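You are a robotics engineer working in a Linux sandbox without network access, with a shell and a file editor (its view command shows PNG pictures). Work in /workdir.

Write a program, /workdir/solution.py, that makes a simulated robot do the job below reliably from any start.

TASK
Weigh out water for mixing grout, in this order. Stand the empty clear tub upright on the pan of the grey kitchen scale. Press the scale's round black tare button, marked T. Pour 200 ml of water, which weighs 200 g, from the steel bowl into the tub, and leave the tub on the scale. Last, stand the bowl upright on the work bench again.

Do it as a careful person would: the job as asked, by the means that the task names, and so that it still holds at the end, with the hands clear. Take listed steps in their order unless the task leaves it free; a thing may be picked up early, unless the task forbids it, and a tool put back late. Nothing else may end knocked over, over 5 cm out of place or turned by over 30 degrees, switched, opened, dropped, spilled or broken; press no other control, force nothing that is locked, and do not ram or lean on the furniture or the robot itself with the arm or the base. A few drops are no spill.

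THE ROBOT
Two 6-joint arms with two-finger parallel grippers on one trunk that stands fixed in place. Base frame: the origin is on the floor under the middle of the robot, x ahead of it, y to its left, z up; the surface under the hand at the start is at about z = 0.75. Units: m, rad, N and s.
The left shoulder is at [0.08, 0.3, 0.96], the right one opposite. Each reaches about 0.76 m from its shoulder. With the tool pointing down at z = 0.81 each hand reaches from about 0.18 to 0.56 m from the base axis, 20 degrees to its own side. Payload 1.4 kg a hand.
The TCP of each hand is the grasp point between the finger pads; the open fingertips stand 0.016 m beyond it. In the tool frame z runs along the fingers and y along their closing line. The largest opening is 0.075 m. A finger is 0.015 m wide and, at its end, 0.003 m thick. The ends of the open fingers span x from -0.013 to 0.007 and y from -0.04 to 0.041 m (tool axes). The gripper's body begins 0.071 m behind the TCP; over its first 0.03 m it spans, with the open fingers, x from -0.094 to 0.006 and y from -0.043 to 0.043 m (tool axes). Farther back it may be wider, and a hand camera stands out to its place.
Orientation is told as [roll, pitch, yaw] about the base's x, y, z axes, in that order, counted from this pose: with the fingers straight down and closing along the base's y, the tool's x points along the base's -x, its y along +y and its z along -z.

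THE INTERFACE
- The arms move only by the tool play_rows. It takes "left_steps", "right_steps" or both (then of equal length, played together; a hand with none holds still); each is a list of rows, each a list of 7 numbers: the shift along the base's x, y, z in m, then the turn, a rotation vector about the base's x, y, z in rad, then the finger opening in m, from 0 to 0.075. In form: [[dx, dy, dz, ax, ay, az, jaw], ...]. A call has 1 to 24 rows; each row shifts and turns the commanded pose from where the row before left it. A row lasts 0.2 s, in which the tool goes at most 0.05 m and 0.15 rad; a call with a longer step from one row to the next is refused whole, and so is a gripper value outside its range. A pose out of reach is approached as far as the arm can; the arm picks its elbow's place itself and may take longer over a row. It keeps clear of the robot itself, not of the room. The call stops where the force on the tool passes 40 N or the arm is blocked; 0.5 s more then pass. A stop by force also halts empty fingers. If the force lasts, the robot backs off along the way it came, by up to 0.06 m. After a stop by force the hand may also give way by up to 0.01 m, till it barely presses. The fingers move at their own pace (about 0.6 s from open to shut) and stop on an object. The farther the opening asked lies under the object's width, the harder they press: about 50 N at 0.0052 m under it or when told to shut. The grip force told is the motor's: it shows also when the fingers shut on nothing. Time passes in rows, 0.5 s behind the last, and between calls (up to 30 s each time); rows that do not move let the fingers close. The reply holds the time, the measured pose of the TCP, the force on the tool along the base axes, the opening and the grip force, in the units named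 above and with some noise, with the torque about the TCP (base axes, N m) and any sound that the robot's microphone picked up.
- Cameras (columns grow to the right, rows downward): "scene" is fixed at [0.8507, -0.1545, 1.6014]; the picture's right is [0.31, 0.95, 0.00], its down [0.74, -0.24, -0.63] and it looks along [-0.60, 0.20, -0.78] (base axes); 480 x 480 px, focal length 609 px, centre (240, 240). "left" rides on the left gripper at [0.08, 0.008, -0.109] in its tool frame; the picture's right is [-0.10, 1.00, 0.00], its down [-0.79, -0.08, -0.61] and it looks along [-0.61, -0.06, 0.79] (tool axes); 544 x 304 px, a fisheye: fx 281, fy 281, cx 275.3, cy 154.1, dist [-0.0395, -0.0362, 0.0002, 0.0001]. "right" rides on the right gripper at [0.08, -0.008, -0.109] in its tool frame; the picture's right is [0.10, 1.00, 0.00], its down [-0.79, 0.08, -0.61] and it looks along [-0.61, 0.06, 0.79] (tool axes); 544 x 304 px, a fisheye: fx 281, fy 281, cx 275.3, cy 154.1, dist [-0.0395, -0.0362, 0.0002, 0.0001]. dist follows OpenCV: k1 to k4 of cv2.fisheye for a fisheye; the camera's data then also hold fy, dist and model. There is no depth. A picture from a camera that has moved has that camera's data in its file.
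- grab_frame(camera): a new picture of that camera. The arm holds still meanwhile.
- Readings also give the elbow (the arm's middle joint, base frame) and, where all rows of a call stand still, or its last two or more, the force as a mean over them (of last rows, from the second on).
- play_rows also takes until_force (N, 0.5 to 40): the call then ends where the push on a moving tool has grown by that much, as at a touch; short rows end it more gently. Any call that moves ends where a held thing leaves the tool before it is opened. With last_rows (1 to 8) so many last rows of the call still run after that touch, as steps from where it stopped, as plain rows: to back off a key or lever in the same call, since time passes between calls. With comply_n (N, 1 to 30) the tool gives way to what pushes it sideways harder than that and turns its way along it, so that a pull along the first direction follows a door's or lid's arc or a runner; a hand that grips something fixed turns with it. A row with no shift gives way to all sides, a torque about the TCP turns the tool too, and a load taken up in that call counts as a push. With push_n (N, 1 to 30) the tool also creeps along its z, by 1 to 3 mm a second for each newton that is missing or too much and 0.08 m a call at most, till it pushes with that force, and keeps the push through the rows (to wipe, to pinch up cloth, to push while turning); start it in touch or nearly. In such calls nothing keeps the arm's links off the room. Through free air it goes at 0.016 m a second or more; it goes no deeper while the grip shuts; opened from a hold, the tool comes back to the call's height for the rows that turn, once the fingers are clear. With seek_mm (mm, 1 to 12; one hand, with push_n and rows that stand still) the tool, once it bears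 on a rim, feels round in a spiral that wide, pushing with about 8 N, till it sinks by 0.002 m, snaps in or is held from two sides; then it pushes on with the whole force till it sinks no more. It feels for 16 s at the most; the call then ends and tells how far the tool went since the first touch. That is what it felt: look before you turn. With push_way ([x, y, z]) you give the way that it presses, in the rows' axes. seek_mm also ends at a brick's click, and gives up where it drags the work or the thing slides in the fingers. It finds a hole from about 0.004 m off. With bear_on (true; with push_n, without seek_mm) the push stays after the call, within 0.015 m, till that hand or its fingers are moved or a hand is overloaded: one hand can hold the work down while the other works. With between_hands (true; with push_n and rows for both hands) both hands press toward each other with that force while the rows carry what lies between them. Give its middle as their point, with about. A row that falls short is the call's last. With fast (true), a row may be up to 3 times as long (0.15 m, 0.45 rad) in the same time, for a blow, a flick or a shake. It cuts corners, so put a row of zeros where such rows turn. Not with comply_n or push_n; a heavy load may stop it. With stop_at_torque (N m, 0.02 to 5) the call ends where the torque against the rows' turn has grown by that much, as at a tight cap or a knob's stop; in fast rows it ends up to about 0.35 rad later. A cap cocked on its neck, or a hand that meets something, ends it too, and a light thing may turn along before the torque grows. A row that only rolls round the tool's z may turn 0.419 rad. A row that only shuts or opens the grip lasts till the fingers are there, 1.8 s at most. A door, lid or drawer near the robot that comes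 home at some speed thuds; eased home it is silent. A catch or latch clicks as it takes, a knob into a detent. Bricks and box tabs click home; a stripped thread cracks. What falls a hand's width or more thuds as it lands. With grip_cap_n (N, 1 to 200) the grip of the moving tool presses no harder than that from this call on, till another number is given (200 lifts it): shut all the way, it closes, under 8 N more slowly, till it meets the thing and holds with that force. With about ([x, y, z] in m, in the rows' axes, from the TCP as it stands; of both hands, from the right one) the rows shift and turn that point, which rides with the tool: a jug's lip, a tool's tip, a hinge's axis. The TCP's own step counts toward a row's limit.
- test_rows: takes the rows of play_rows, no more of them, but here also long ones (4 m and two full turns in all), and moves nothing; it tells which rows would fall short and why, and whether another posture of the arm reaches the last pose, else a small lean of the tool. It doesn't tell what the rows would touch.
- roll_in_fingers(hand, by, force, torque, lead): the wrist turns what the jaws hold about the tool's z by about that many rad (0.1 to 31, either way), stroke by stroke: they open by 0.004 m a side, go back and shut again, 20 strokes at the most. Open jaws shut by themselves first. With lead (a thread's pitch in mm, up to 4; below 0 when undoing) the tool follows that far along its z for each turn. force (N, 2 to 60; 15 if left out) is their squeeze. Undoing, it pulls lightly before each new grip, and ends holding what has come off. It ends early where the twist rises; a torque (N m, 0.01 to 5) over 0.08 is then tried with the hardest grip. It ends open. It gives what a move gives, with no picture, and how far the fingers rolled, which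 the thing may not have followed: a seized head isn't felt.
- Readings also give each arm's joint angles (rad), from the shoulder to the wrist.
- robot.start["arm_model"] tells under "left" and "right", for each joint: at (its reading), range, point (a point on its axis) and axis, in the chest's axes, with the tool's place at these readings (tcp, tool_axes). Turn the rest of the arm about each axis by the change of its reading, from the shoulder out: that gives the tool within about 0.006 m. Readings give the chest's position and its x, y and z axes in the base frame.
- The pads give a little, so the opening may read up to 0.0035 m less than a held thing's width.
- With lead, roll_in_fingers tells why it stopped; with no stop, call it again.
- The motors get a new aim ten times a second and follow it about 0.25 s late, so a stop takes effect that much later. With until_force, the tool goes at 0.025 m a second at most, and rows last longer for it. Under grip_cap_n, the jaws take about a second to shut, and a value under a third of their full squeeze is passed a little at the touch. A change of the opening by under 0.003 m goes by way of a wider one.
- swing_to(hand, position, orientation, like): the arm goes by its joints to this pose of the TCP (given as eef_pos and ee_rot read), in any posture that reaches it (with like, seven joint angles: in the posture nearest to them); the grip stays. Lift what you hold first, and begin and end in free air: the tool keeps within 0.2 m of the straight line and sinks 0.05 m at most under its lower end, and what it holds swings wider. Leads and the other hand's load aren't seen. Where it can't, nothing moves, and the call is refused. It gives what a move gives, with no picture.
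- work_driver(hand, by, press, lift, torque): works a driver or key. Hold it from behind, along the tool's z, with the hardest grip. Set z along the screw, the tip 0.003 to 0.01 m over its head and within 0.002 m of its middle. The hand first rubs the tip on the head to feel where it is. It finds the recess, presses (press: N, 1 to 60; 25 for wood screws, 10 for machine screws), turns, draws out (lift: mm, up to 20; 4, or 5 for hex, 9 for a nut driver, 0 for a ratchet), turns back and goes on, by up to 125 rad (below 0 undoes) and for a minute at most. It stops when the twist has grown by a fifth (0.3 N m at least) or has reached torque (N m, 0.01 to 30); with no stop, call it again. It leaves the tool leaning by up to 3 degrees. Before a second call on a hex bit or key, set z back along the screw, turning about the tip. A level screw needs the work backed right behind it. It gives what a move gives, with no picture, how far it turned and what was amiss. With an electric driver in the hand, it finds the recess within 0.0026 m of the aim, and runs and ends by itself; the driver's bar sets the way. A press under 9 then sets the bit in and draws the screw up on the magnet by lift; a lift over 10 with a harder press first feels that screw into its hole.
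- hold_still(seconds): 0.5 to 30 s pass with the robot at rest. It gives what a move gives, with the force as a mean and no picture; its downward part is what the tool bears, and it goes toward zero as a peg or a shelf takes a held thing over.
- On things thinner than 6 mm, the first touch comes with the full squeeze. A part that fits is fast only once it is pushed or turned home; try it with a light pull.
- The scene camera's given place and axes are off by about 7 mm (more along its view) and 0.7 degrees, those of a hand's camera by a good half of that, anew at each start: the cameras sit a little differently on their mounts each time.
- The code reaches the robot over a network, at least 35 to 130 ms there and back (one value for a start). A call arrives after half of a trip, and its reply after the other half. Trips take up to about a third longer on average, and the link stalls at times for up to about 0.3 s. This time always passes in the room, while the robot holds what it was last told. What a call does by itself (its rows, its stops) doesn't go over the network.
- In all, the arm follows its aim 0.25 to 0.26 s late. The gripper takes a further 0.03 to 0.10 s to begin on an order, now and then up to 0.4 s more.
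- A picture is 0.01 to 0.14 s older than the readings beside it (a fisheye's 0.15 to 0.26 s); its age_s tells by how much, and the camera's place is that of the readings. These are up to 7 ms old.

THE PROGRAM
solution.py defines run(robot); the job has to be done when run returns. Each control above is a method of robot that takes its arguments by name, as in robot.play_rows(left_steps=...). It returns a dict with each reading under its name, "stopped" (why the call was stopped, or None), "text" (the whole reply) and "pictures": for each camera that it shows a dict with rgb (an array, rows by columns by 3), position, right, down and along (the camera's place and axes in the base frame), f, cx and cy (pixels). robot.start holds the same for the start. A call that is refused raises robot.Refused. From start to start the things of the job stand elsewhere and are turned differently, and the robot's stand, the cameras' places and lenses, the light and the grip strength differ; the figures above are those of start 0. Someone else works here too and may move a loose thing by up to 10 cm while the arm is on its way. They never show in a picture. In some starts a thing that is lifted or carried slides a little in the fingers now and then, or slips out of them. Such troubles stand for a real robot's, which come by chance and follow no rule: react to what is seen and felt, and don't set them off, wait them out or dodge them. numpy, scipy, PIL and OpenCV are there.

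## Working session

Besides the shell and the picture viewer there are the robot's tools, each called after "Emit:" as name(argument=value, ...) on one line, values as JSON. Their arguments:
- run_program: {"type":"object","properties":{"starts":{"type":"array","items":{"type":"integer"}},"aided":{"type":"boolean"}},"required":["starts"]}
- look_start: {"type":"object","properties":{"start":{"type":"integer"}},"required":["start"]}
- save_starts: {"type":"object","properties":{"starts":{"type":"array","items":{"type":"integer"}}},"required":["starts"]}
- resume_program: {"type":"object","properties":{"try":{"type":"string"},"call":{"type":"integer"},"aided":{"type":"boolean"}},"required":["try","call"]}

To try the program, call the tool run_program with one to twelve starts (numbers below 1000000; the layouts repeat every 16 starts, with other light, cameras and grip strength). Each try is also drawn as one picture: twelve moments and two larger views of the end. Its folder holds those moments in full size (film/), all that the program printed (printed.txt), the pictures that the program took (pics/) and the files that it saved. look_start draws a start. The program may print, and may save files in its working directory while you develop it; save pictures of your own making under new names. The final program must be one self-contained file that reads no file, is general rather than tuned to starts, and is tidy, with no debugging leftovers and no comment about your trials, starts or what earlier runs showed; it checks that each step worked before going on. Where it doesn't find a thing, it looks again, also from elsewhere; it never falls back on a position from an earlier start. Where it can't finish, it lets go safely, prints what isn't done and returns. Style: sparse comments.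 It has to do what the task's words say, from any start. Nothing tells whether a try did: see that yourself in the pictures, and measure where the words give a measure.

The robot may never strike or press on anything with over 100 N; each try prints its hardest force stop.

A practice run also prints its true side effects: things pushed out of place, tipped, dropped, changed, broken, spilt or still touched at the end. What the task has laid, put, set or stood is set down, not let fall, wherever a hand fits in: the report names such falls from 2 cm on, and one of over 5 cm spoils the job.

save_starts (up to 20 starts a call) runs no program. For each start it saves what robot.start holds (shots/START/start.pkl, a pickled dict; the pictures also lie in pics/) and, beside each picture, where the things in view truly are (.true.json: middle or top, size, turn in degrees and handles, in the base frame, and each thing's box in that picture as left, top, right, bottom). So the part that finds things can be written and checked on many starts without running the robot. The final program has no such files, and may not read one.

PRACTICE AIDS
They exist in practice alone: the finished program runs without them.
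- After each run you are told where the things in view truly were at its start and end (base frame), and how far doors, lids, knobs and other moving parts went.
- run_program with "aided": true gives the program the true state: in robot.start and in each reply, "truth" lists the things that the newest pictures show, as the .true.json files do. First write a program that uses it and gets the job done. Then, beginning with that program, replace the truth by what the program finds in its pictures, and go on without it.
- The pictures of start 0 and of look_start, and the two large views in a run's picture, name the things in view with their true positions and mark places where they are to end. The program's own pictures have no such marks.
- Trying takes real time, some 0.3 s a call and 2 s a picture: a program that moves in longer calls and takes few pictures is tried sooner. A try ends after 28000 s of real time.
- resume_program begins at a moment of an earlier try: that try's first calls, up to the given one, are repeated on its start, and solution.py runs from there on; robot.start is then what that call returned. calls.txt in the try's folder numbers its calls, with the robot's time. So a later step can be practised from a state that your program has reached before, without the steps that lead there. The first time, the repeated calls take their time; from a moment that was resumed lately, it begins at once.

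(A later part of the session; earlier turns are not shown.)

View /tmp/sheet032.png

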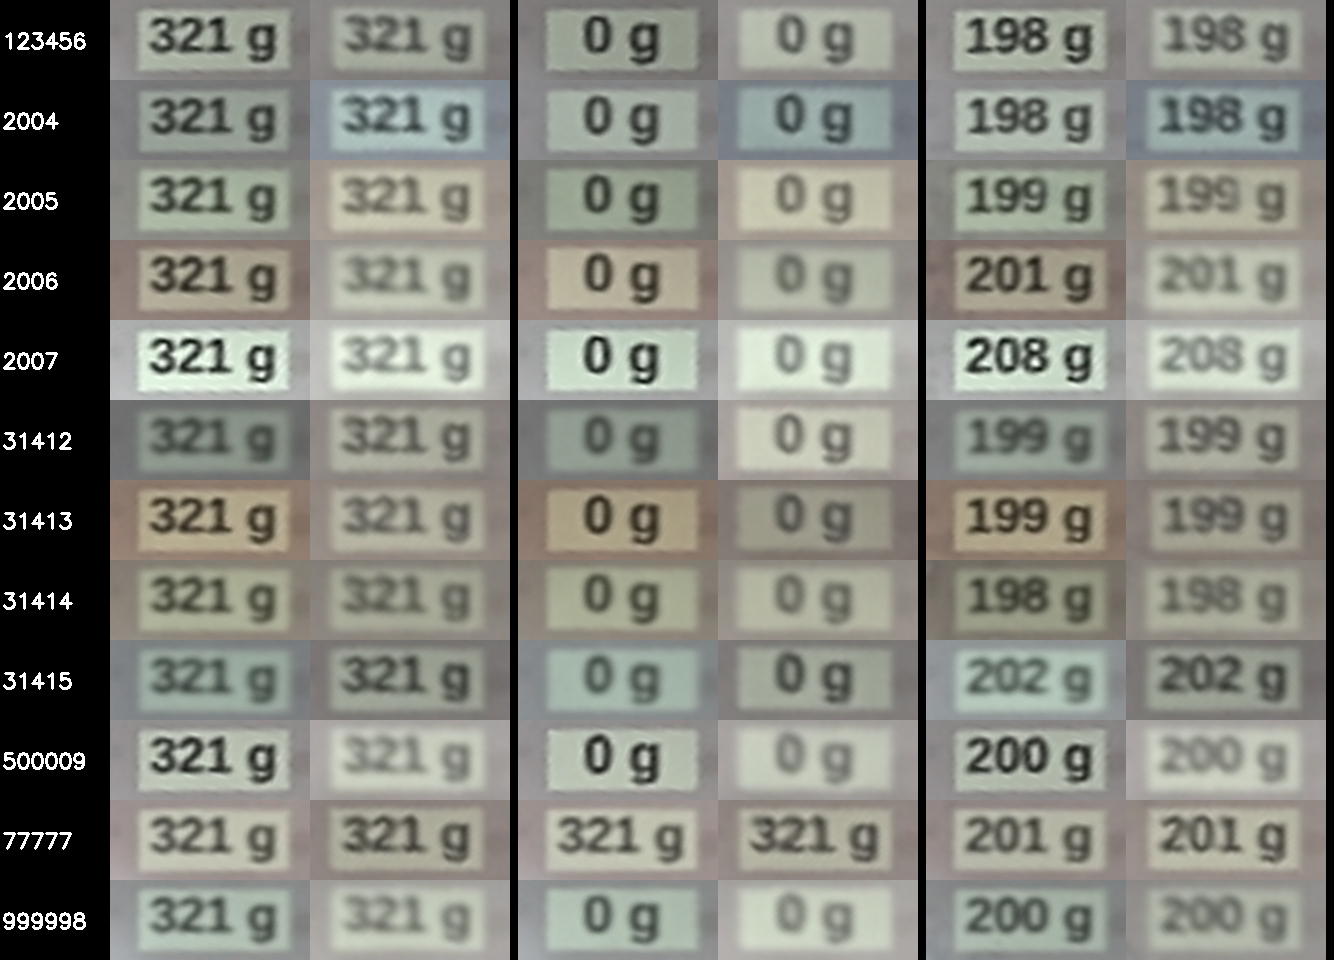

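View /workdir/runs/032_start123456/film.png

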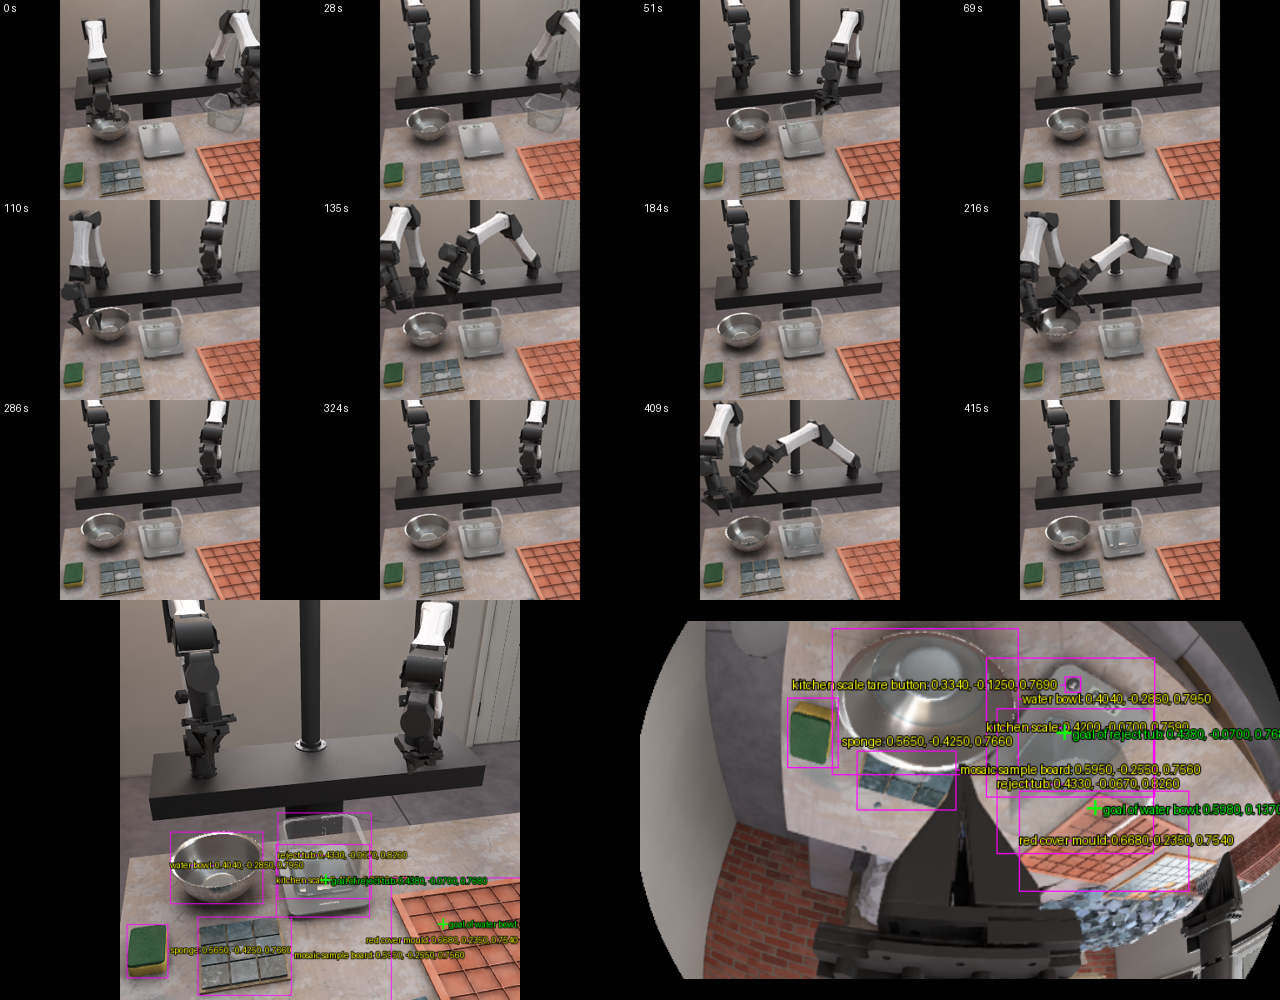

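```bash
cd /workdir/dev; cp ../solution.py old/solution_v1_24tries.py; cat stub.py main.py proxy.py; sed -n 1,110p exp.py
```

```text
import sys
body=', exp.'+sys.argv[1] if len(sys.argv)>1 else ''
open('/workdir/solution.py','w').write("import sys; sys.path.insert(0,'/workdir/dev')\nimport main, exp\ndef run(robot): main.run(robot%s)\n"%body)
"""Development only: runs job.run behind the logging proxy."""
import sys, traceback, numpy as np
import job, see
from proxy import Proxy
def run(robot, body=None):
    P=Proxy(robot)
    def strip(x):
        if isinstance(x,see.View): return 'view:'+x.lens.get('_cam','?')+str(x.lens.get('_i',''))
        if isinstance(x,(list,tuple)): return [strip(y) for y in x]
        return x
    def note(*w): P.log.append(dict(call='note',kw={},tag=w[0],truth=P.log[-1]['truth'],r={},what=strip(w[1:])))
    job.note=note
    try: (body or job.run)(P)
    except Exception: traceback.print_exc()
    finally: P.save()
"""Development only: logs every call and reply to log.pkl."""
import pickle, time
class Proxy:
    def __init__(s,robot):
        s._r=robot; s.start=robot.start; s.Refused=robot.Refused; s.truth={}; s.tag=''; s.log=[]
        s._note('start',{},robot.start)
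    def _note(s,name,kw,r):
        for t in r.get('truth',[]) or []: s.truth[t['name']]=t
        keep={k:s.truth[k] for k in s.truth if k.startswith(('reject','water','kitchen','red','mosaic'))}
        s.log.append(dict(call=name,kw=kw,tag=s.tag,truth=keep,r={k:v for k,v in r.items() if k!='truth'},cpu=time.process_time(),wall=time.time()))
    def __getattr__(s,name):
        def f(**kw):
            import sys
            f=sys._getframe(1); names=[]
            while f is not None:
                if f.f_code.co_filename.endswith('job.py') and f.f_code.co_name not in('run','<listcomp>'): names.append(f.f_code.co_name)
                f=f.f_back
            s.tag='.'.join(names[::-1]) or s.tag
            r=getattr(s._r,name)(**kw)
            for c,p in (r.get('pictures') or {}).items(): p['_cam']=c; p['_i']=len(s.log)
            s._note(name,kw,r); return r
        return f
    def save(s): pickle.dump(s.log,open('log.pkl','wb'))
from job import *
import data
def true_bowl(robot):
    return robot.truth['water bowl']
def tell(robot, rig, tag):
    b=robot.truth['water bowl']; p=rig.pose('right')
    print(tag, rig.state['t'], 'tcp-centre', np.round((p[:3,3]-b['centre'])*1000).astype(int), 'z', b['centre'][2], 'tilt', b['tilt'], 'yaw', b['yaw'], 'rot', rig.state['right_ee_rot'], 'gap', rig.gap('right'), 'g', rig.state['right_gripper_force'], 'Fz', rig.state['right_contact_force'][2], rig.state['stopped'] or '')
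def lift(robot):
    rig=Rig(robot); rig.jaw={'left':0.0,'right':0.0}
    tell(robot,rig,'start')
    for k in range(14):
        rig.move(right=[up(0.01)@rig.aim['right']],speed=0.011); tell(robot,rig,'up')
        if rig.gap('right')<0.004: break
    for k in range(10):
        if rig.gap('right')<0.004: break
        rig.wait(1.0); tell(robot,rig,'wait')
def tell2(robot, rig, tag):
    b=robot.truth['water bowl']
    print(tag, rig.state['t'], b['centre'], 'tilt', b['tilt'], *[(h[0], np.round((rig.pose(h)[:3,3]-b['centre'])*1000).astype(int).tolist(), rig.gap(h), rig.state[h+'_gripper_force'], rig.state[h+'_contact_force']) for h in HANDS], rig.state['stopped'] or '')
def two(robot):
    rig=Rig(robot); rig.jaw={'left':0.05,'right':0.0}
    b=robot.truth['water bowl']['centre']; B=shift(b[0],b[1],0.75)
    def near(az,pitch): return B@spin(z=az+np.pi/2)@shift(0,-0.087,0.065)@spin(x=0.25)@spin(y=pitch)@DOWN
    for az,pitch in ((175,-0.65),(165,-0.65),(150,-0.65),(185,-0.65),(165,-0.9)):
        G=near(np.radians(az),pitch)
        way=[shift(0.3,0.0,1.0)@spin(z=-0.9)@spin(y=-0.3)@DOWN, up(0.1)@G]
        rows,_=rig.rows('left',way+[G,up(0.16)@G],9,9); txt=robot.test_rows(left_steps=rows)['text']; print(az,pitch,txt[:200])
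        if 'would fall short' not in txt: break
    else: return
    rig.move(left=way,rest=1); tell2(robot,rig,'above')
    rig.move(left=[G],speed=0.01,rest=1); tell2(robot,rig,'at')
    for c in ('scene','left','right'): rig.picture(c)
    rig.grip('left',0.0); tell2(robot,rig,'shut')
    for k in range(18):
        rig.move(**{h:[up(0.01)@rig.aim[h]] for h in HANDS},speed=0.011); tell2(robot,rig,'up')
        if max(map(rig.gap,HANDS))<0.004: return
    for c in ('scene','left','right'): rig.picture(c)
    for k in range(3):
        rig.wait(1.5); tell2(robot,rig,'wait')
    rig.move(**{h:[shift(0.05,0.05,0)@rig.aim[h]] for h in HANDS},speed=0.011); tell2(robot,rig,'carried')
    rig.move(**{h:[shift(-0.05,-0.05,0)@rig.aim[h]] for h in HANDS},speed=0.011); tell2(robot,rig,'carried')
    rig.move(**{h:[up(-0.18)@rig.aim[h]] for h in HANDS},speed=0.011); tell2(robot,rig,'down')
def water(robot):
    job=Job(robot); job.rig.jaw={'left':0.0,'right':0.0}
    views=job.look('scene','left','right'); job.tub=job.find(TUB,views,job.scale@PAN); job.tared=True
    try: job.add_water(views)
    except (Upset,Stuck) as why: print(why)
    print(job.grams(job.watch()))
def rh(bearing,lean,back,above,roll=0.2):
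    return spin(z=bearing+np.pi/2)@shift(0.04*(lean-0.54)-back,-0.086,BOWL_HEIGHT+above)@spin(x=roll)@spin(y=-lean)@DOWN
def looks(robot):
    job=Job(robot); rig=job.rig; rig.jaw={'left':0.06,'right':0.06}
    b=robot.truth['water bowl']['centre']; B=shift(b[0],b[1],0.75)@spin(z=-0.55); job.bowl=B
    P={'left':(-2.72,0.92),'right':(-1.05,0.54)}
    def go(back,above,**k): rig.move(**{h:[B@rh(*P[h],back,above)] for h in HANDS},rest=1,**k)
    for h in ('right','left'): rig.move(**{h:[B@rh(*P[h],0.03,0.12),B@rh(*P[h],0.06,0.05)]},rest=1)
    for c in ('scene','left','right'): rig.picture(c)
    spots={h:job.sight_bowl(h) for h in HANDS}
    go(0.09,0.06)
    for c in HANDS: rig.picture(c)
    go(0.0,0.03,speed=0.015)
    for c in HANDS: rig.picture(c)
    spots={h:(s if s is not None else B) for h,s in spots.items()}
    rig.move(**{h:[spots[h]@rh(*P[h],0,0.02),spots[h]@rh(*P[h],0,{'left':-0.036,'right':-0.031}[h])] for h in HANDS},speed=0.01,rest=1)
    for c in ('scene','left','right'): rig.picture(c)
    rig.grip(0.0,'right'); rig.grip(0.0,'left')
    for c in HANDS: rig.picture(c)
    load=Load(rig,B,HANDS); load.move(up(0.05)@B,speed=0.008,rest=1)
    for c in ('scene','left','right'): rig.picture(c)

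def rest(robot):
    job=Job(robot); job.rig.jaw={'left':0.0,'right':0.0}
    views=job.look('scene','left','right'); job.tub=job.find(TUB,views,job.scale@PAN); job.tared=True
    job.finish()
def tub(robot):
    job=Job(robot)
    for _ in range(3):
        try: job.stand_tub(); break
        except Upset as why: print(why)
def realign(robot):
    rig=Rig(robot); home=rig.aim['left'].copy()
    def tell(t): print(t,rig.state['t'],'aim-pose',np.round(step(rig.pose('left'),rig.aim['left'])*[1000,1000,1000,57,57,57],1),rig.state['left_joint angles'],rig.astray)
    A=shift(0.35,0.2,0.97)@DOWN
    rig.move(left=[A],rest=2); tell('fresh')
    print(rig.move(left=[shift(0.6,0.2,0.97)@DOWN],rest=2), rig.state['text'].split('\n')[:2]); tell('far')
    rig.move(left=[A],rest=2); tell('back')
    rig.aim['left']=shift(0.01,0,-0.02)@spin(z=0.0)@rig.aim['left']; rig.astray.add('left')
    rig.move(left=[A],rest=2); tell('spoiled')
    rig.realign(); tell('realigned'); print(rig.state['text'])
    rig.move(left=[shift(0.4,0.3,0.9)@DOWN,A],rest=2); tell('back')
class Replay:
    def __init__(s,robot,name,count):
        import tr
        L=tr.load(name); s.start=L[0]['r']; s.Refused=robot.Refused; s._robot=robot
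        s._todo=[x for x in L if x['call'] not in('note','start')][:count]
    def __getattr__(s,name):
        def f(**kw):
            if s._todo:
                x=s._todo.pop(0); assert x['call']==name,(x['call'],name)
                for k in kw:
                    if k.endswith('steps') and (np.shape(kw[k])!=np.shape(x['kw'][k]) or np.abs(np.array(kw[k])-x['kw'][k]).max()>2e-4): print('replay differs',len(s._todo),k)
                return x['r']
            return getattr(s._robot,name)(**kw)
        return f
def replay(robot):
    name,count=open('/workdir/dev/replay.txt').read().split()
    Job(Replay(robot,name,int(count))).finish()
```

```bash
cd /workdir; cat > solution.py <<'EOF'
def run(robot):
    print(robot.start["text"])
    for camera in ("scene", "left", "right"):
        r = robot.grab_frame(camera=camera)
    for t in r.get("truth", []):
        if t["name"].startswith(("water", "reject", "kitchen")):
            print(t)
EOF
```

```text
(no output)
```

Emit:
resume_program(try="032_start123456", call=75, aided=true)

```text
start 123456: the program ran to its end; ended at 156 s after 3 calls; force stops 0; side effects: water bowl is still touched; picture: runs/033_start123456/film.png
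truly, at the start (base frame, m): reject tub middle [0.359, 0.258, 0.808], turned 42.0 degrees; kitchen scale pan top [0.438, -0.07, 0.768], turned -90.0 degrees; kitchen scale tare button middle [0.334, -0.125, 0.769], slid to -0.0 (shut 0.0, open 0.002); water bowl middle [0.333, -0.281, 0.795], turned 82.0 degrees; work bench top [0.598, 0.137, 0.75], turned -90.0 degrees; mosaic sample board middle [0.595, -0.255, 0.756], turned -90.0 degrees; sponge middle [0.565, -0.425, 0.766]; kitchen scale middle [0.42, -0.07, 0.759], turned -90.0 degrees; red cover mould middle [0.668, 0.235, 0.754], turned -90.0 degrees; marble tile middle [0.637, 0.489, 0.756], turned 97.0 degrees; marble tile middle [0.631, 0.54, 0.756], turned 7.0 degrees; marble tile middle [0.688, 0.495, 0.756], turned 97.0 degrees; marble tile middle [0.625, 0.591, 0.756], turned -83.0 degrees; marble tile middle [0.681, 0.546, 0.756], turned 97.0 degrees; marble tile middle [0.739, 0.501, 0.756], turned 7.0 degrees; marble tile middle [0.675, 0.597, 0.756], turned 97.0 degrees
truly, at the end (base frame, m): reject tub middle [0.433, -0.065, 0.826], turned 89.0 degrees; kitchen scale pan top [0.438, -0.07, 0.768], turned -90.0 degrees; water bowl middle [0.314, -0.228, 0.962], turned 56.0 degrees; work bench top [0.598, 0.137, 0.75], turned -90.0 degrees; kitchen scale middle [0.42, -0.07, 0.759], turned -90.0 degrees; sponge middle [0.565, -0.425, 0.766]; mosaic sample board middle [0.595, -0.255, 0.756], turned -90.0 degrees
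truly, parts that move: kitchen scale tare button slides from 0 (shut) to 2 (open) mm: -0 at the start, -0 to 1.7 on the way, -0 at the end
t: 155.3
left_eef_pos: [0.2262, -0.225, 0.9913]
left_ee_rot: [0.282, -0.796, -1.912]
left_contact_force: [4.2, -7.5, -4.9]
left_moment: [0.05, 0.61, -0.03]
left_finger_gap: 0.0158
left_gripper_force: 49.9
left_joint angles: [1.236, 0.518, 0.0, 1.309, 0.503, 1.356, -0.466]
left_elbow: [0.1103, 0.1573, 1.1894]
right_eef_pos: [0.3288, -0.2964, 1.0622]
right_ee_rot: [0.265, -0.606, -0.162]
right_contact_force: [-0.7, 0.5, -1.6]
right_moment: [-0.03, -0.04, 0.05]
right_finger_gap: 0.0297
right_gripper_force: 0.1
right_joint angles: [-0.147, -0.367, 0.0, 1.881, 1.016, 1.314, 0.014]
right_elbow: [-0.0147, -0.2911, 1.2095]
left joints allow a turn about the tool's z of: [1.571, -2.618]
right joints allow a turn about the tool's z of: [2.094, -2.269]
chest position: [0.0002, -0.0, 0.96]
chest axes: [[1.0, 0.0, -0.0001], [0.0, 1.0, 0.0001], [0.0001, -0.0001, 1.0]]
{'name': 'reject tub', 'centre': [0.433, -0.065, 0.826], 'size': [0.176, 0.162, 0.116], 'yaw': 89.0, 'tilt': 0, 'foot_top_z': [0.768, 0.884]}
{'name': 'kitchen scale pan', 'top': [0.438, -0.07, 0.768], 'size': [0.146, 0.14], 'yaw': -90.0}
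{'name': 'water bowl', 'centre': [0.314, -0.228, 0.962], 'size': [0.19, 0.187, 0.09], 'yaw': 56.0, 'tilt': 4, 'foot_top_z': [0.908, 1.016]}
{'name': 'kitchen scale', 'centre': [0.42, -0.07, 0.759], 'size': [0.17, 0.22, 0.018], 'yaw': -90.0, 'tilt': 0, 'foot_top_z': [0.75, 0.768]}
```

Emit:
resume_program(try="032_start31415", call=75, aided=true)

```text
start 31415: the program ran to its end; ended at 144 s after 3 calls; force stops 0; side effects: water bowl is still touched; picture: runs/034_start31415/film.png
truly, at the start (base frame, m): reject tub middle [0.396, 0.247, 0.808], turned 101.0 degrees; kitchen scale pan top [0.488, -0.07, 0.768], turned -90.0 degrees; kitchen scale tare button middle [0.384, -0.125, 0.769], slid to -0.0 (shut 0.0, open 0.002); water bowl middle [0.391, -0.335, 0.795], turned 73.0 degrees; work bench top [0.648, 0.137, 0.75], turned -90.0 degrees; kitchen scale middle [0.47, -0.07, 0.759], turned -90.0 degrees; sponge middle [0.615, -0.425, 0.766]; mosaic sample board middle [0.645, -0.255, 0.756], turned -90.0 degrees; red cover mould middle [0.718, 0.235, 0.754], turned -90.0 degrees; marble tile middle [0.687, 0.489, 0.756], turned 97.0 degrees; marble tile middle [0.681, 0.54, 0.756], turned 7.0 degrees; marble tile middle [0.738, 0.495, 0.756], turned 97.0 degrees; marble tile middle [0.675, 0.591, 0.756], turned -83.0 degrees; marble tile middle [0.731, 0.546, 0.756], turned 97.0 degrees
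truly, at the end (base frame, m): reject tub middle [0.485, -0.069, 0.826], turned 90.0 degrees; kitchen scale pan top [0.488, -0.07, 0.768], turned -90.0 degrees; water bowl middle [0.331, -0.235, 0.802], turned 66.0 degrees; work bench top [0.648, 0.137, 0.75], turned -90.0 degrees; kitchen scale middle [0.47, -0.07, 0.759], turned -90.0 degrees; sponge middle [0.615, -0.425, 0.766]; mosaic sample board middle [0.645, -0.255, 0.756], turned -90.0 degrees
truly, parts that move: kitchen scale tare button slides from 0 (shut) to 2 (open) mm: -0 at the start, -0 to 1 on the way, -0 at the end
t: 143.8
left_eef_pos: [0.2383, -0.2505, 0.857]
left_ee_rot: [-0.001, -0.653, -1.712]
left_contact_force: [0.1, -1.3, -2.2]
left_moment: [-0.09, 0.32, 0.02]
left_finger_gap: 0.0151
left_gripper_force: 54.8
left_joint angles: [1.203, 0.923, 0.0, 1.054, 0.576, 1.267, -0.419]
left_elbow: [0.1426, 0.0859, 1.1178]
right_eef_pos: [0.3622, -0.368, 0.9452]
right_ee_rot: [0.239, -0.604, -0.141]
right_contact_force: [0.4, -0.8, 2.1]
right_moment: [-0.01, 0.05, 0.0]
right_finger_gap: 0.0
right_gripper_force: 39.9
right_joint angles: [-0.389, -0.164, 0.0, 2.19, 0.579, 1.197, -0.218]
right_elbow: [0.0389, -0.2914, 1.2206]
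left joints allow a turn about the tool's z of: [1.571, -2.443]
right joints allow a turn about the tool's z of: [2.443, -1.92]
chest position: [0.0, -0.0001, 0.9601]
chest axes: [[1.0, 0.0, 0.0], [0.0, 1.0, 0.0], [0.0, 0.0, 1.0]]
stopped in row 9 (right hand): the held thing left the tool; the commanded pose is now the measured one
{'name': 'reject tub', 'centre': [0.485, -0.069, 0.826], 'size': [0.176, 0.162, 0.116], 'yaw': 90.0, 'tilt': 0, 'foot_top_z': [0.768, 0.884]}
{'name': 'kitchen scale pan', 'top': [0.488, -0.07, 0.768], 'size': [0.146, 0.14], 'yaw': -90.0}
{'name': 'water bowl', 'centre': [0.331, -0.235, 0.802], 'size': [0.19, 0.187, 0.09], 'yaw': 66.0, 'tilt': 17, 'foot_top_z': [0.723, 0.882]}
{'name': 'kitchen scale', 'centre': [0.47, -0.07, 0.759], 'size': [0.17, 0.22, 0.018], 'yaw': -90.0, 'tilt': 0, 'foot_top_z': [0.75, 0.768]}
```

Emit:
resume_program(try="032_start77777", call=40, aided=true)

```text
start 77777: the program ran to its end; ended at 77 s after 3 calls; force stops 0; side effects: scale is still touched; scale tare is still touched; picture: runs/035_start77777/film.png
truly, at the start (base frame, m): reject tub middle [0.35, 0.229, 0.808], turned -119.0 degrees; kitchen scale pan top [0.438, -0.02, 0.768], turned -90.0 degrees; kitchen scale tare button middle [0.334, -0.075, 0.769], slid to -0.0 (shut 0.0, open 0.002); water bowl middle [0.354, -0.302, 0.795], turned -131.0 degrees; work bench top [0.598, 0.187, 0.75], turned -90.0 degrees; sponge middle [0.565, -0.375, 0.766]; mosaic sample board middle [0.595, -0.205, 0.756], turned -90.0 degrees; marble chip middle [0.515, -0.1, 0.752], turned 120.0 degrees; red cover mould middle [0.668, 0.285, 0.754], turned -90.0 degrees; kitchen scale middle [0.42, -0.02, 0.759], turned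 -90.0 degrees; marble chip middle [0.725, -0.235, 0.752], turned -20.0 degrees; marble tile middle [0.637, 0.539, 0.756], turned 97.0 degrees; marble tile middle [0.631, 0.59, 0.756], turned 7.0 degrees; marble tile middle [0.688, 0.545, 0.756], turned 97.0 degrees; marble tile middle [0.625, 0.641, 0.756], turned -83.0 degrees; marble tile middle [0.681, 0.596, 0.756], turned 97.0 degrees
truly, at the end (base frame, m): reject tub middle [0.439, -0.015, 0.826], turned -88.0 degrees; kitchen scale pan top [0.438, -0.02, 0.768], turned -90.0 degrees; kitchen scale tare button middle [0.334, -0.075, 0.769], slid to 0.0004 (shut 0.0, open 0.002); water bowl middle [0.354, -0.302, 0.795], turned -131.0 degrees; work bench top [0.598, 0.187, 0.75], turned -90.0 degrees; kitchen scale middle [0.42, -0.02, 0.759], turned -90.0 degrees; marble chip middle [0.515, -0.1, 0.752], turned 120.0 degrees; mosaic sample board middle [0.595, -0.205, 0.756], turned -90.0 degrees; sponge middle [0.565, -0.375, 0.766]; red cover mould middle [0.668, 0.285, 0.754], turned -90.0 degrees; marble chip middle [0.74, -0.055, 0.752], turned -90.0 degrees; marble chip middle [0.725, -0.235, 0.752], turned -20.0 degrees
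truly, parts that move: kitchen scale tare button slides from 0 (shut) to 2 (open) mm: -0 at the start, -0 to 0.4 on the way, 0.4 at the end
t: 76.9
left_eef_pos: [0.3239, 0.1932, 0.9688]
left_ee_rot: [-0.003, 0.002, 0.004]
left_contact_force: [1.8, -1.1, 0.5]
left_moment: [-0.03, -0.06, 0.02]
left_finger_gap: 0.0
left_gripper_force: 43.8
left_joint angles: [0.332, 0.204, 0.0, 1.644, 1.293, 1.567, 0.335]
left_elbow: [0.1293, 0.276, 1.2176]
right_eef_pos: [0.3182, -0.0876, 0.7831]
right_ee_rot: [-0.431, 0.239, 2.051]
right_contact_force: [-0.1, 0.7, 4.0]
right_moment: [-0.01, 0.09, 0.06]
right_finger_gap: 0.0002
right_gripper_force: 46.3
right_joint angles: [1.0, 0.445, 0.0, 2.334, 0.08, 1.976, -1.161]
right_elbow: [0.1333, -0.1861, 1.1957]
right joints allow a turn about the tool's z of: [3.491, -0.873]
chest position: [-0.0001, -0.0002, 0.9601]
chest axes: [[1.0, 0.0, 0.0001], [0.0, 1.0, 0.0], [-0.0001, 0.0, 1.0]]
{'name': 'reject tub', 'centre': [0.439, -0.015, 0.826], 'size': [0.176, 0.162, 0.116], 'yaw': -88.0, 'tilt': 0, 'foot_top_z': [0.768, 0.884]}
{'name': 'kitchen scale pan', 'top': [0.438, -0.02, 0.768], 'size': [0.146, 0.14], 'yaw': -90.0}
{'name': 'kitchen scale tare button', 'centre': [0.334, -0.075, 0.769], 'handles': [[0.334, -0.075, 0.77]], 'moves': 'slides', 'axis': [0.0, 0.0, -1.0], 'now': 0.0004, 'shut_open': [0.0, 0.002]}
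{'name': 'water bowl', 'centre': [0.354, -0.302, 0.795], 'size': [0.19, 0.187, 0.09], 'yaw': -131.0, 'tilt': 0, 'foot_top_z': [0.75, 0.84]}
{'name': 'kitchen scale', 'centre': [0.42, -0.02, 0.759], 'size': [0.17, 0.22, 0.018], 'yaw': -90.0, 'tilt': 0, 'foot_top_z': [0.75, 0.768]}
```

```bash
cd /workdir/dev; python stub.py; cat ../solution.py; cat rep.py slip2.py tr.py
```

```text
import sys; sys.path.insert(0,'/workdir/dev')
import main, exp
def run(robot): main.run(robot)
from data import *
from see import *
import job
def lean(pose): return np.arccos(min(pose[2, 2], 1.0))
def e(p,t,mod=np.pi): 
    d=(p-t)[:3,3]*1000; return '(%d %d %d %d°)'%(*np.round(d),round(np.degrees((heading(p)-heading(t)+mod/2)%mod-mod/2))) if mod else '(%d %d %d)'%tuple(np.round(d))
def report(n,full=False):
    L=tr.load(n); t=0; sc=[]; W=[]; tag=''; prev={}
    for i,x in enumerate(L):
        T=poses(x['truth'])
        if x['call']!='note':
            tag=x['tag']; t=x['r'].get('t',t)
            if x['call'] in('play_rows','hold_still') and tr.extra(x['r']): print('  !',i,t,tag,[l[:150] for l in tr.extra(x['r'])])
            if 'right_finger_gap' in x['r']: st=x['r']
            continue
        w=x['what']; k=x['tag']; short=tag.replace('work.','').replace('.look','').replace('.view','').replace('stand_tub.','').replace('add_water.','')
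        if k=='scale': sc.append('%s %d%s'%(w[0][5],w[1],e(w[2],T['scale']) if full and 'scale' in T else ''))
        elif k=='find':
            key=min([k for k in('tub','bowl') if k in T],key=lambda k:apart(T[k],w[2][0][1]))
            print(i,t,short,'| scale',*sc,'|',key,[v[5:] for v in w[0]],[f[:2] for f in w[1]],*['%d%s'%(s,e(p,T[key],np.pi if key=='tub' else 0) if key in T else np.round(p[:2,3],3)) for s,p,_ in w[2]],'at',*( [np.round(T[key][:2,3],3),T[key+'tilt']] if key in T else [])); sc=[]
        elif k=='held':
            key='bowl' if 'water' in tag else 'tub'; h=up(0.045 if key=='bowl' else 0.058)
            print(i,t,short,'| scale',*sc,'| held',[v[5:] for v in w[0]],round(w[1]),*(['err',e(w[2]@h,T[key]@h,np.pi if key=='tub' else 0),'lean %d true %d'%(np.degrees(lean(w[2])),T[key+'tilt'])] if key in T else []),'vs expected',np.round(step(w[3],w[2])*[1000,1000,1000,57,57,57]).astype(int),'gap',st[('right' if key=='bowl' else 'left')+'_finger_gap']); sc=[]
        elif k=='grams': print(i,t,short,'| scale',*sc,'| grams',[(round(a,2),b) for a,b in w[1]]); sc=[]
        elif k=='display': print(i,t,'display',*sc,round(w[1],2),w[2]); sc=[]
        elif k=='weigh': W.append((t,w[3],w[2],w[1]))
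        else: print(i,t,k,w)
    if W: print('pour t %.0f-%.0f, worst likeness %.2f:'%(W[0][0],W[-1][0],min(w[3] for w in W)),*['%d@%.3f'%(w[2],w[1]) if j%3==0 or j>len(W)-4 else w[2] for j,w in enumerate(W)])
    C=[x for x in L if 'wall' in x]; ph={}
    for a,b in zip(C,C[1:]): k=('pour' if '.pour' in b['tag'] else 'rest')+('pic' if b['call']=='grab_frame' else ''); ph[k]=ph.get(k,0)+b['wall']-a['wall']
    print({k:round(v) for k,v in ph.items()},'end',t,'calls',sum(x['call']!='note' for x in L),'pictures',sum(x['call']=='grab_frame' for x in L))
def up(z): return shift(z=z)
if __name__=='__main__':
    for n in sys.argv[1:]:
        if n[0].isdigit():
            for d in tr.names(n): print('==',d[14:]); report(d,'f' in sys.argv)
from data import *
from see import *
def show(n,a=0,b=10**6):
    L=tr.load(n)
    for i,x in enumerate(L):
        if not a<=i<=b or x['call'] not in('play_rows','hold_still'): continue
        r=x['r']; t=x['truth'].get('water bowl'); c=np.array(t['centre']) if t else np.zeros(3)
        rows=x['kw'].get('right_steps') or x['kw'].get('left_steps')
        print(i,r['t'],x['tag'][-20:],len(rows) if rows else 0,*['%s %s %.1f/%d F%s'%(h[0].upper(),np.round((np.array(r[h+'_eef_pos'])-c)*1000).astype(int),1000*r[h+'_finger_gap'],r[h+'_gripper_force'],np.round(r[h+'_contact_force']).astype(int)) for h in HANDS],c,t and t['tilt'],*[l[:60] for l in tr.extra(r)])
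if __name__=='__main__': show(sys.argv[1],*map(int,sys.argv[2:]))
import sys,pickle,glob,numpy as np
sys.path.insert(0,'/workdir/dev')
def names(n):
    n=str(n); a,_,b=n.partition('.'); return sorted(glob.glob('/workdir/runs/%03d_%s'%(int(a),'start'+b if b else '*')),key=lambda d:int(d.split('start')[-1]))
def load(n): return pickle.load(open((n if str(n).startswith('/') else names(n)[0])+'/log.pkl','rb'))
def shots(L):
    st=None
    for i,e in enumerate(L):
        if 'left_eef_pos' in e['r']: st=e['r']
        if e['call']=='grab_frame':
            c=e['kw']['camera']; yield dict(i=i,cam=c,tag=e['tag'],pic=e['r']['pictures'][c],truth=e['truth'],state=st)
def extra(r): return [l for l in r['text'].split('\n') if not l.startswith(('t:','left_','right_','chest','left j','right j','taken','stops so far')) or 'out of reach' in l]
if __name__=='__main__':
    L=load(sys.argv[1]); last=None
    for i,e in enumerate(L):
        if e['call'] in('play_rows','hold_still') and extra(e['r']): print('  !',i,e['tag'],e['r']['t'],extra(e['r']))
    for s in shots(L):
        if s['tag']==last or s['tag']=='pour': continue
        last=s['tag']; h='right' if s['tag'].startswith(('bowl','t','p','end')) and s['tag']!='placed' else 'left'
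        o=s['truth']['water bowl' if h=='right' else 'reject tub']; r=s['state']
        print(s['i'],s['tag'],r['t'],r[h+'_eef_pos'],r[h+'_ee_rot'],'Fz',r[h+'_contact_force'][2],r[h+'_finger_gap'],r[h+'_gripper_force'],o['centre'],o['yaw'],o['tilt'])
```

Emit:
run_program(starts=[123456,31415,77777,2007], aided=true)

```text
start 123456: the program ran to its end; ended at 202 s after 159 calls; force stops 0; side effects: none; picture: runs/036_start123456/film.png
truly, at the start (base frame, m): reject tub middle [0.359, 0.258, 0.808], turned 42.0 degrees; kitchen scale pan top [0.438, -0.07, 0.768], turned -90.0 degrees; kitchen scale tare button middle [0.334, -0.125, 0.769], slid to -0.0 (shut 0.0, open 0.002); water bowl middle [0.333, -0.281, 0.795], turned 82.0 degrees; work bench top [0.598, 0.137, 0.75], turned -90.0 degrees; mosaic sample board middle [0.595, -0.255, 0.756], turned -90.0 degrees; sponge middle [0.565, -0.425, 0.766]; kitchen scale middle [0.42, -0.07, 0.759], turned -90.0 degrees; red cover mould middle [0.668, 0.235, 0.754], turned -90.0 degrees; marble tile middle [0.637, 0.489, 0.756], turned 97.0 degrees; marble tile middle [0.631, 0.54, 0.756], turned 7.0 degrees; marble tile middle [0.688, 0.495, 0.756], turned 97.0 degrees; marble tile middle [0.625, 0.591, 0.756], turned -83.0 degrees; marble tile middle [0.681, 0.546, 0.756], turned 97.0 degrees; marble tile middle [0.739, 0.501, 0.756], turned 7.0 degrees; marble tile middle [0.675, 0.597, 0.756], turned 97.0 degrees
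truly, at the end (base frame, m): reject tub middle [0.437, -0.069, 0.826], turned 91.0 degrees; kitchen scale pan top [0.438, -0.07, 0.768], turned -90.0 degrees; kitchen scale tare button middle [0.334, -0.125, 0.769], slid to -0.0 (shut 0.0, open 0.002); water bowl middle [0.382, -0.316, 0.795], turned 63.0 degrees; work bench top [0.598, 0.137, 0.75], turned -90.0 degrees; kitchen scale middle [0.42, -0.07, 0.759], turned -90.0 degrees; sponge middle [0.565, -0.425, 0.766]; mosaic sample board middle [0.595, -0.255, 0.756], turned -90.0 degrees; red cover mould middle [0.668, 0.235, 0.754], turned -90.0 degrees
truly, parts that move: kitchen scale tare button slides from 0 (shut) to 2 (open) mm: -0 at the start, -0 to 1.7 on the way, -0 at the end
The scale shows 200 g.

start 31415: the program ran to its end; ended at 194 s after 144 calls; force stops 0; side effects: none; picture: runs/036_start31415/film.png
truly, at the start (base frame, m): reject tub middle [0.396, 0.247, 0.808], turned 101.0 degrees; kitchen scale pan top [0.488, -0.07, 0.768], turned -90.0 degrees; kitchen scale tare button middle [0.384, -0.125, 0.769], slid to -0.0 (shut 0.0, open 0.002); water bowl middle [0.391, -0.335, 0.795], turned 73.0 degrees; work bench top [0.648, 0.137, 0.75], turned -90.0 degrees; kitchen scale middle [0.47, -0.07, 0.759], turned -90.0 degrees; sponge middle [0.615, -0.425, 0.766]; mosaic sample board middle [0.645, -0.255, 0.756], turned -90.0 degrees; red cover mould middle [0.718, 0.235, 0.754], turned -90.0 degrees; marble tile middle [0.687, 0.489, 0.756], turned 97.0 degrees; marble tile middle [0.681, 0.54, 0.756], turned 7.0 degrees; marble tile middle [0.738, 0.495, 0.756], turned 97.0 degrees; marble tile middle [0.675, 0.591, 0.756], turned -83.0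 degrees; marble tile middle [0.731, 0.546, 0.756], turned 97.0 degrees
truly, at the end (base frame, m): reject tub middle [0.484, -0.065, 0.826], turned 90.0 degrees; kitchen scale pan top [0.488, -0.07, 0.768], turned -90.0 degrees; kitchen scale tare button middle [0.384, -0.125, 0.769], slid to -0.0 (shut 0.0, open 0.002); water bowl middle [0.382, -0.301, 0.795], turned 70.0 degrees; work bench top [0.648, 0.137, 0.75], turned -90.0 degrees; kitchen scale middle [0.47, -0.07, 0.759], turned -90.0 degrees; red cover mould middle [0.718, 0.235, 0.754], turned -90.0 degrees; mosaic sample board middle [0.645, -0.255, 0.756], turned -90.0 degrees; sponge middle [0.615, -0.425, 0.766]
truly, parts that move: kitchen scale tare button slides from 0 (shut) to 2 (open) mm: -0 at the start, -0 to 1.3 on the way, -0 at the end
The scale shows 200 g.

start 77777: the program ran to its end; ended at 262 s after 206 calls; force stops 0; side effects: none; picture: runs/036_start77777/film.png
truly, at the start (base frame, m): reject tub middle [0.35, 0.229, 0.808], turned -119.0 degrees; kitchen scale pan top [0.438, -0.02, 0.768], turned -90.0 degrees; kitchen scale tare button middle [0.334, -0.075, 0.769], slid to -0.0 (shut 0.0, open 0.002); water bowl middle [0.354, -0.302, 0.795], turned -131.0 degrees; work bench top [0.598, 0.187, 0.75], turned -90.0 degrees; sponge middle [0.565, -0.375, 0.766]; mosaic sample board middle [0.595, -0.205, 0.756], turned -90.0 degrees; marble chip middle [0.515, -0.1, 0.752], turned 120.0 degrees; red cover mould middle [0.668, 0.285, 0.754], turned -90.0 degrees; kitchen scale middle [0.42, -0.02, 0.759], turned -90.0 degrees; marble chip middle [0.725, -0.235, 0.752], turned -20.0 degrees; marble tile middle [0.637, 0.539, 0.756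], turned 97.0 degrees; marble tile middle [0.631, 0.59, 0.756], turned 7.0 degrees; marble tile middle [0.688, 0.545, 0.756], turned 97.0 degrees; marble tile middle [0.625, 0.641, 0.756], turned -83.0 degrees; marble tile middle [0.681, 0.596, 0.756], turned 97.0 degrees
truly, at the end (base frame, m): reject tub middle [0.44, -0.017, 0.826], turned -88.0 degrees; kitchen scale pan top [0.438, -0.02, 0.768], turned -90.0 degrees; kitchen scale tare button middle [0.334, -0.075, 0.769], slid to -0.0 (shut 0.0, open 0.002); water bowl middle [0.38, -0.253, 0.795], turned -131.0 degrees; work bench top [0.598, 0.187, 0.75], turned -90.0 degrees; kitchen scale middle [0.42, -0.02, 0.759], turned -90.0 degrees; sponge middle [0.565, -0.375, 0.766]; mosaic sample board middle [0.595, -0.205, 0.756], turned -90.0 degrees; red cover mould middle [0.668, 0.285, 0.754], turned -90.0 degrees
truly, parts that move: kitchen scale tare button slides from 0 (shut) to 2 (open) mm: -0 at the start, -0 to 0.8 on the way, -0 at the end
The scale shows 200 g.

start 2007: the program ran to its end; ended at 201 s after 141 calls; force stops 0; side effects: none; picture: runs/036_start2007/film.png
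truly, at the start (base frame, m): reject tub middle [0.396, 0.247, 0.808], turned 101.0 degrees; kitchen scale pan top [0.488, -0.07, 0.768], turned -90.0 degrees; kitchen scale tare button middle [0.384, -0.125, 0.769], slid to -0.0 (shut 0.0, open 0.002); water bowl middle [0.391, -0.335, 0.795], turned 73.0 degrees; work bench top [0.648, 0.137, 0.75], turned -90.0 degrees; kitchen scale middle [0.47, -0.07, 0.759], turned -90.0 degrees; sponge middle [0.615, -0.425, 0.766]; mosaic sample board middle [0.645, -0.255, 0.756], turned -90.0 degrees; red cover mould middle [0.718, 0.235, 0.754], turned -90.0 degrees; marble tile middle [0.687, 0.489, 0.756], turned 97.0 degrees; marble tile middle [0.681, 0.54, 0.756], turned 7.0 degrees; marble tile middle [0.738, 0.495, 0.756], turned 97.0 degrees; marble tile middle [0.675, 0.591, 0.756], turned -83.0 degrees; marble tile middle [0.731, 0.546, 0.756], turned 97.0 degrees
truly, at the end (base frame, m): reject tub middle [0.486, -0.069, 0.826], turned 91.0 degrees; kitchen scale pan top [0.488, -0.07, 0.768], turned -90.0 degrees; kitchen scale tare button middle [0.384, -0.125, 0.769], slid to -0.0 (shut 0.0, open 0.002); water bowl middle [0.378, -0.306, 0.795], turned 79.0 degrees; work bench top [0.648, 0.137, 0.75], turned -90.0 degrees; kitchen scale middle [0.47, -0.07, 0.759], turned -90.0 degrees; sponge middle [0.615, -0.425, 0.766]; mosaic sample board middle [0.645, -0.255, 0.756], turned -90.0 degrees; red cover mould middle [0.718, 0.235, 0.754], turned -90.0 degrees
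truly, parts that move: kitchen scale tare button slides from 0 (shut) to 2 (open) mm: -0 at the start, -0 to 0.8 on the way, -0 at the end
The scale shows 201 g.
```

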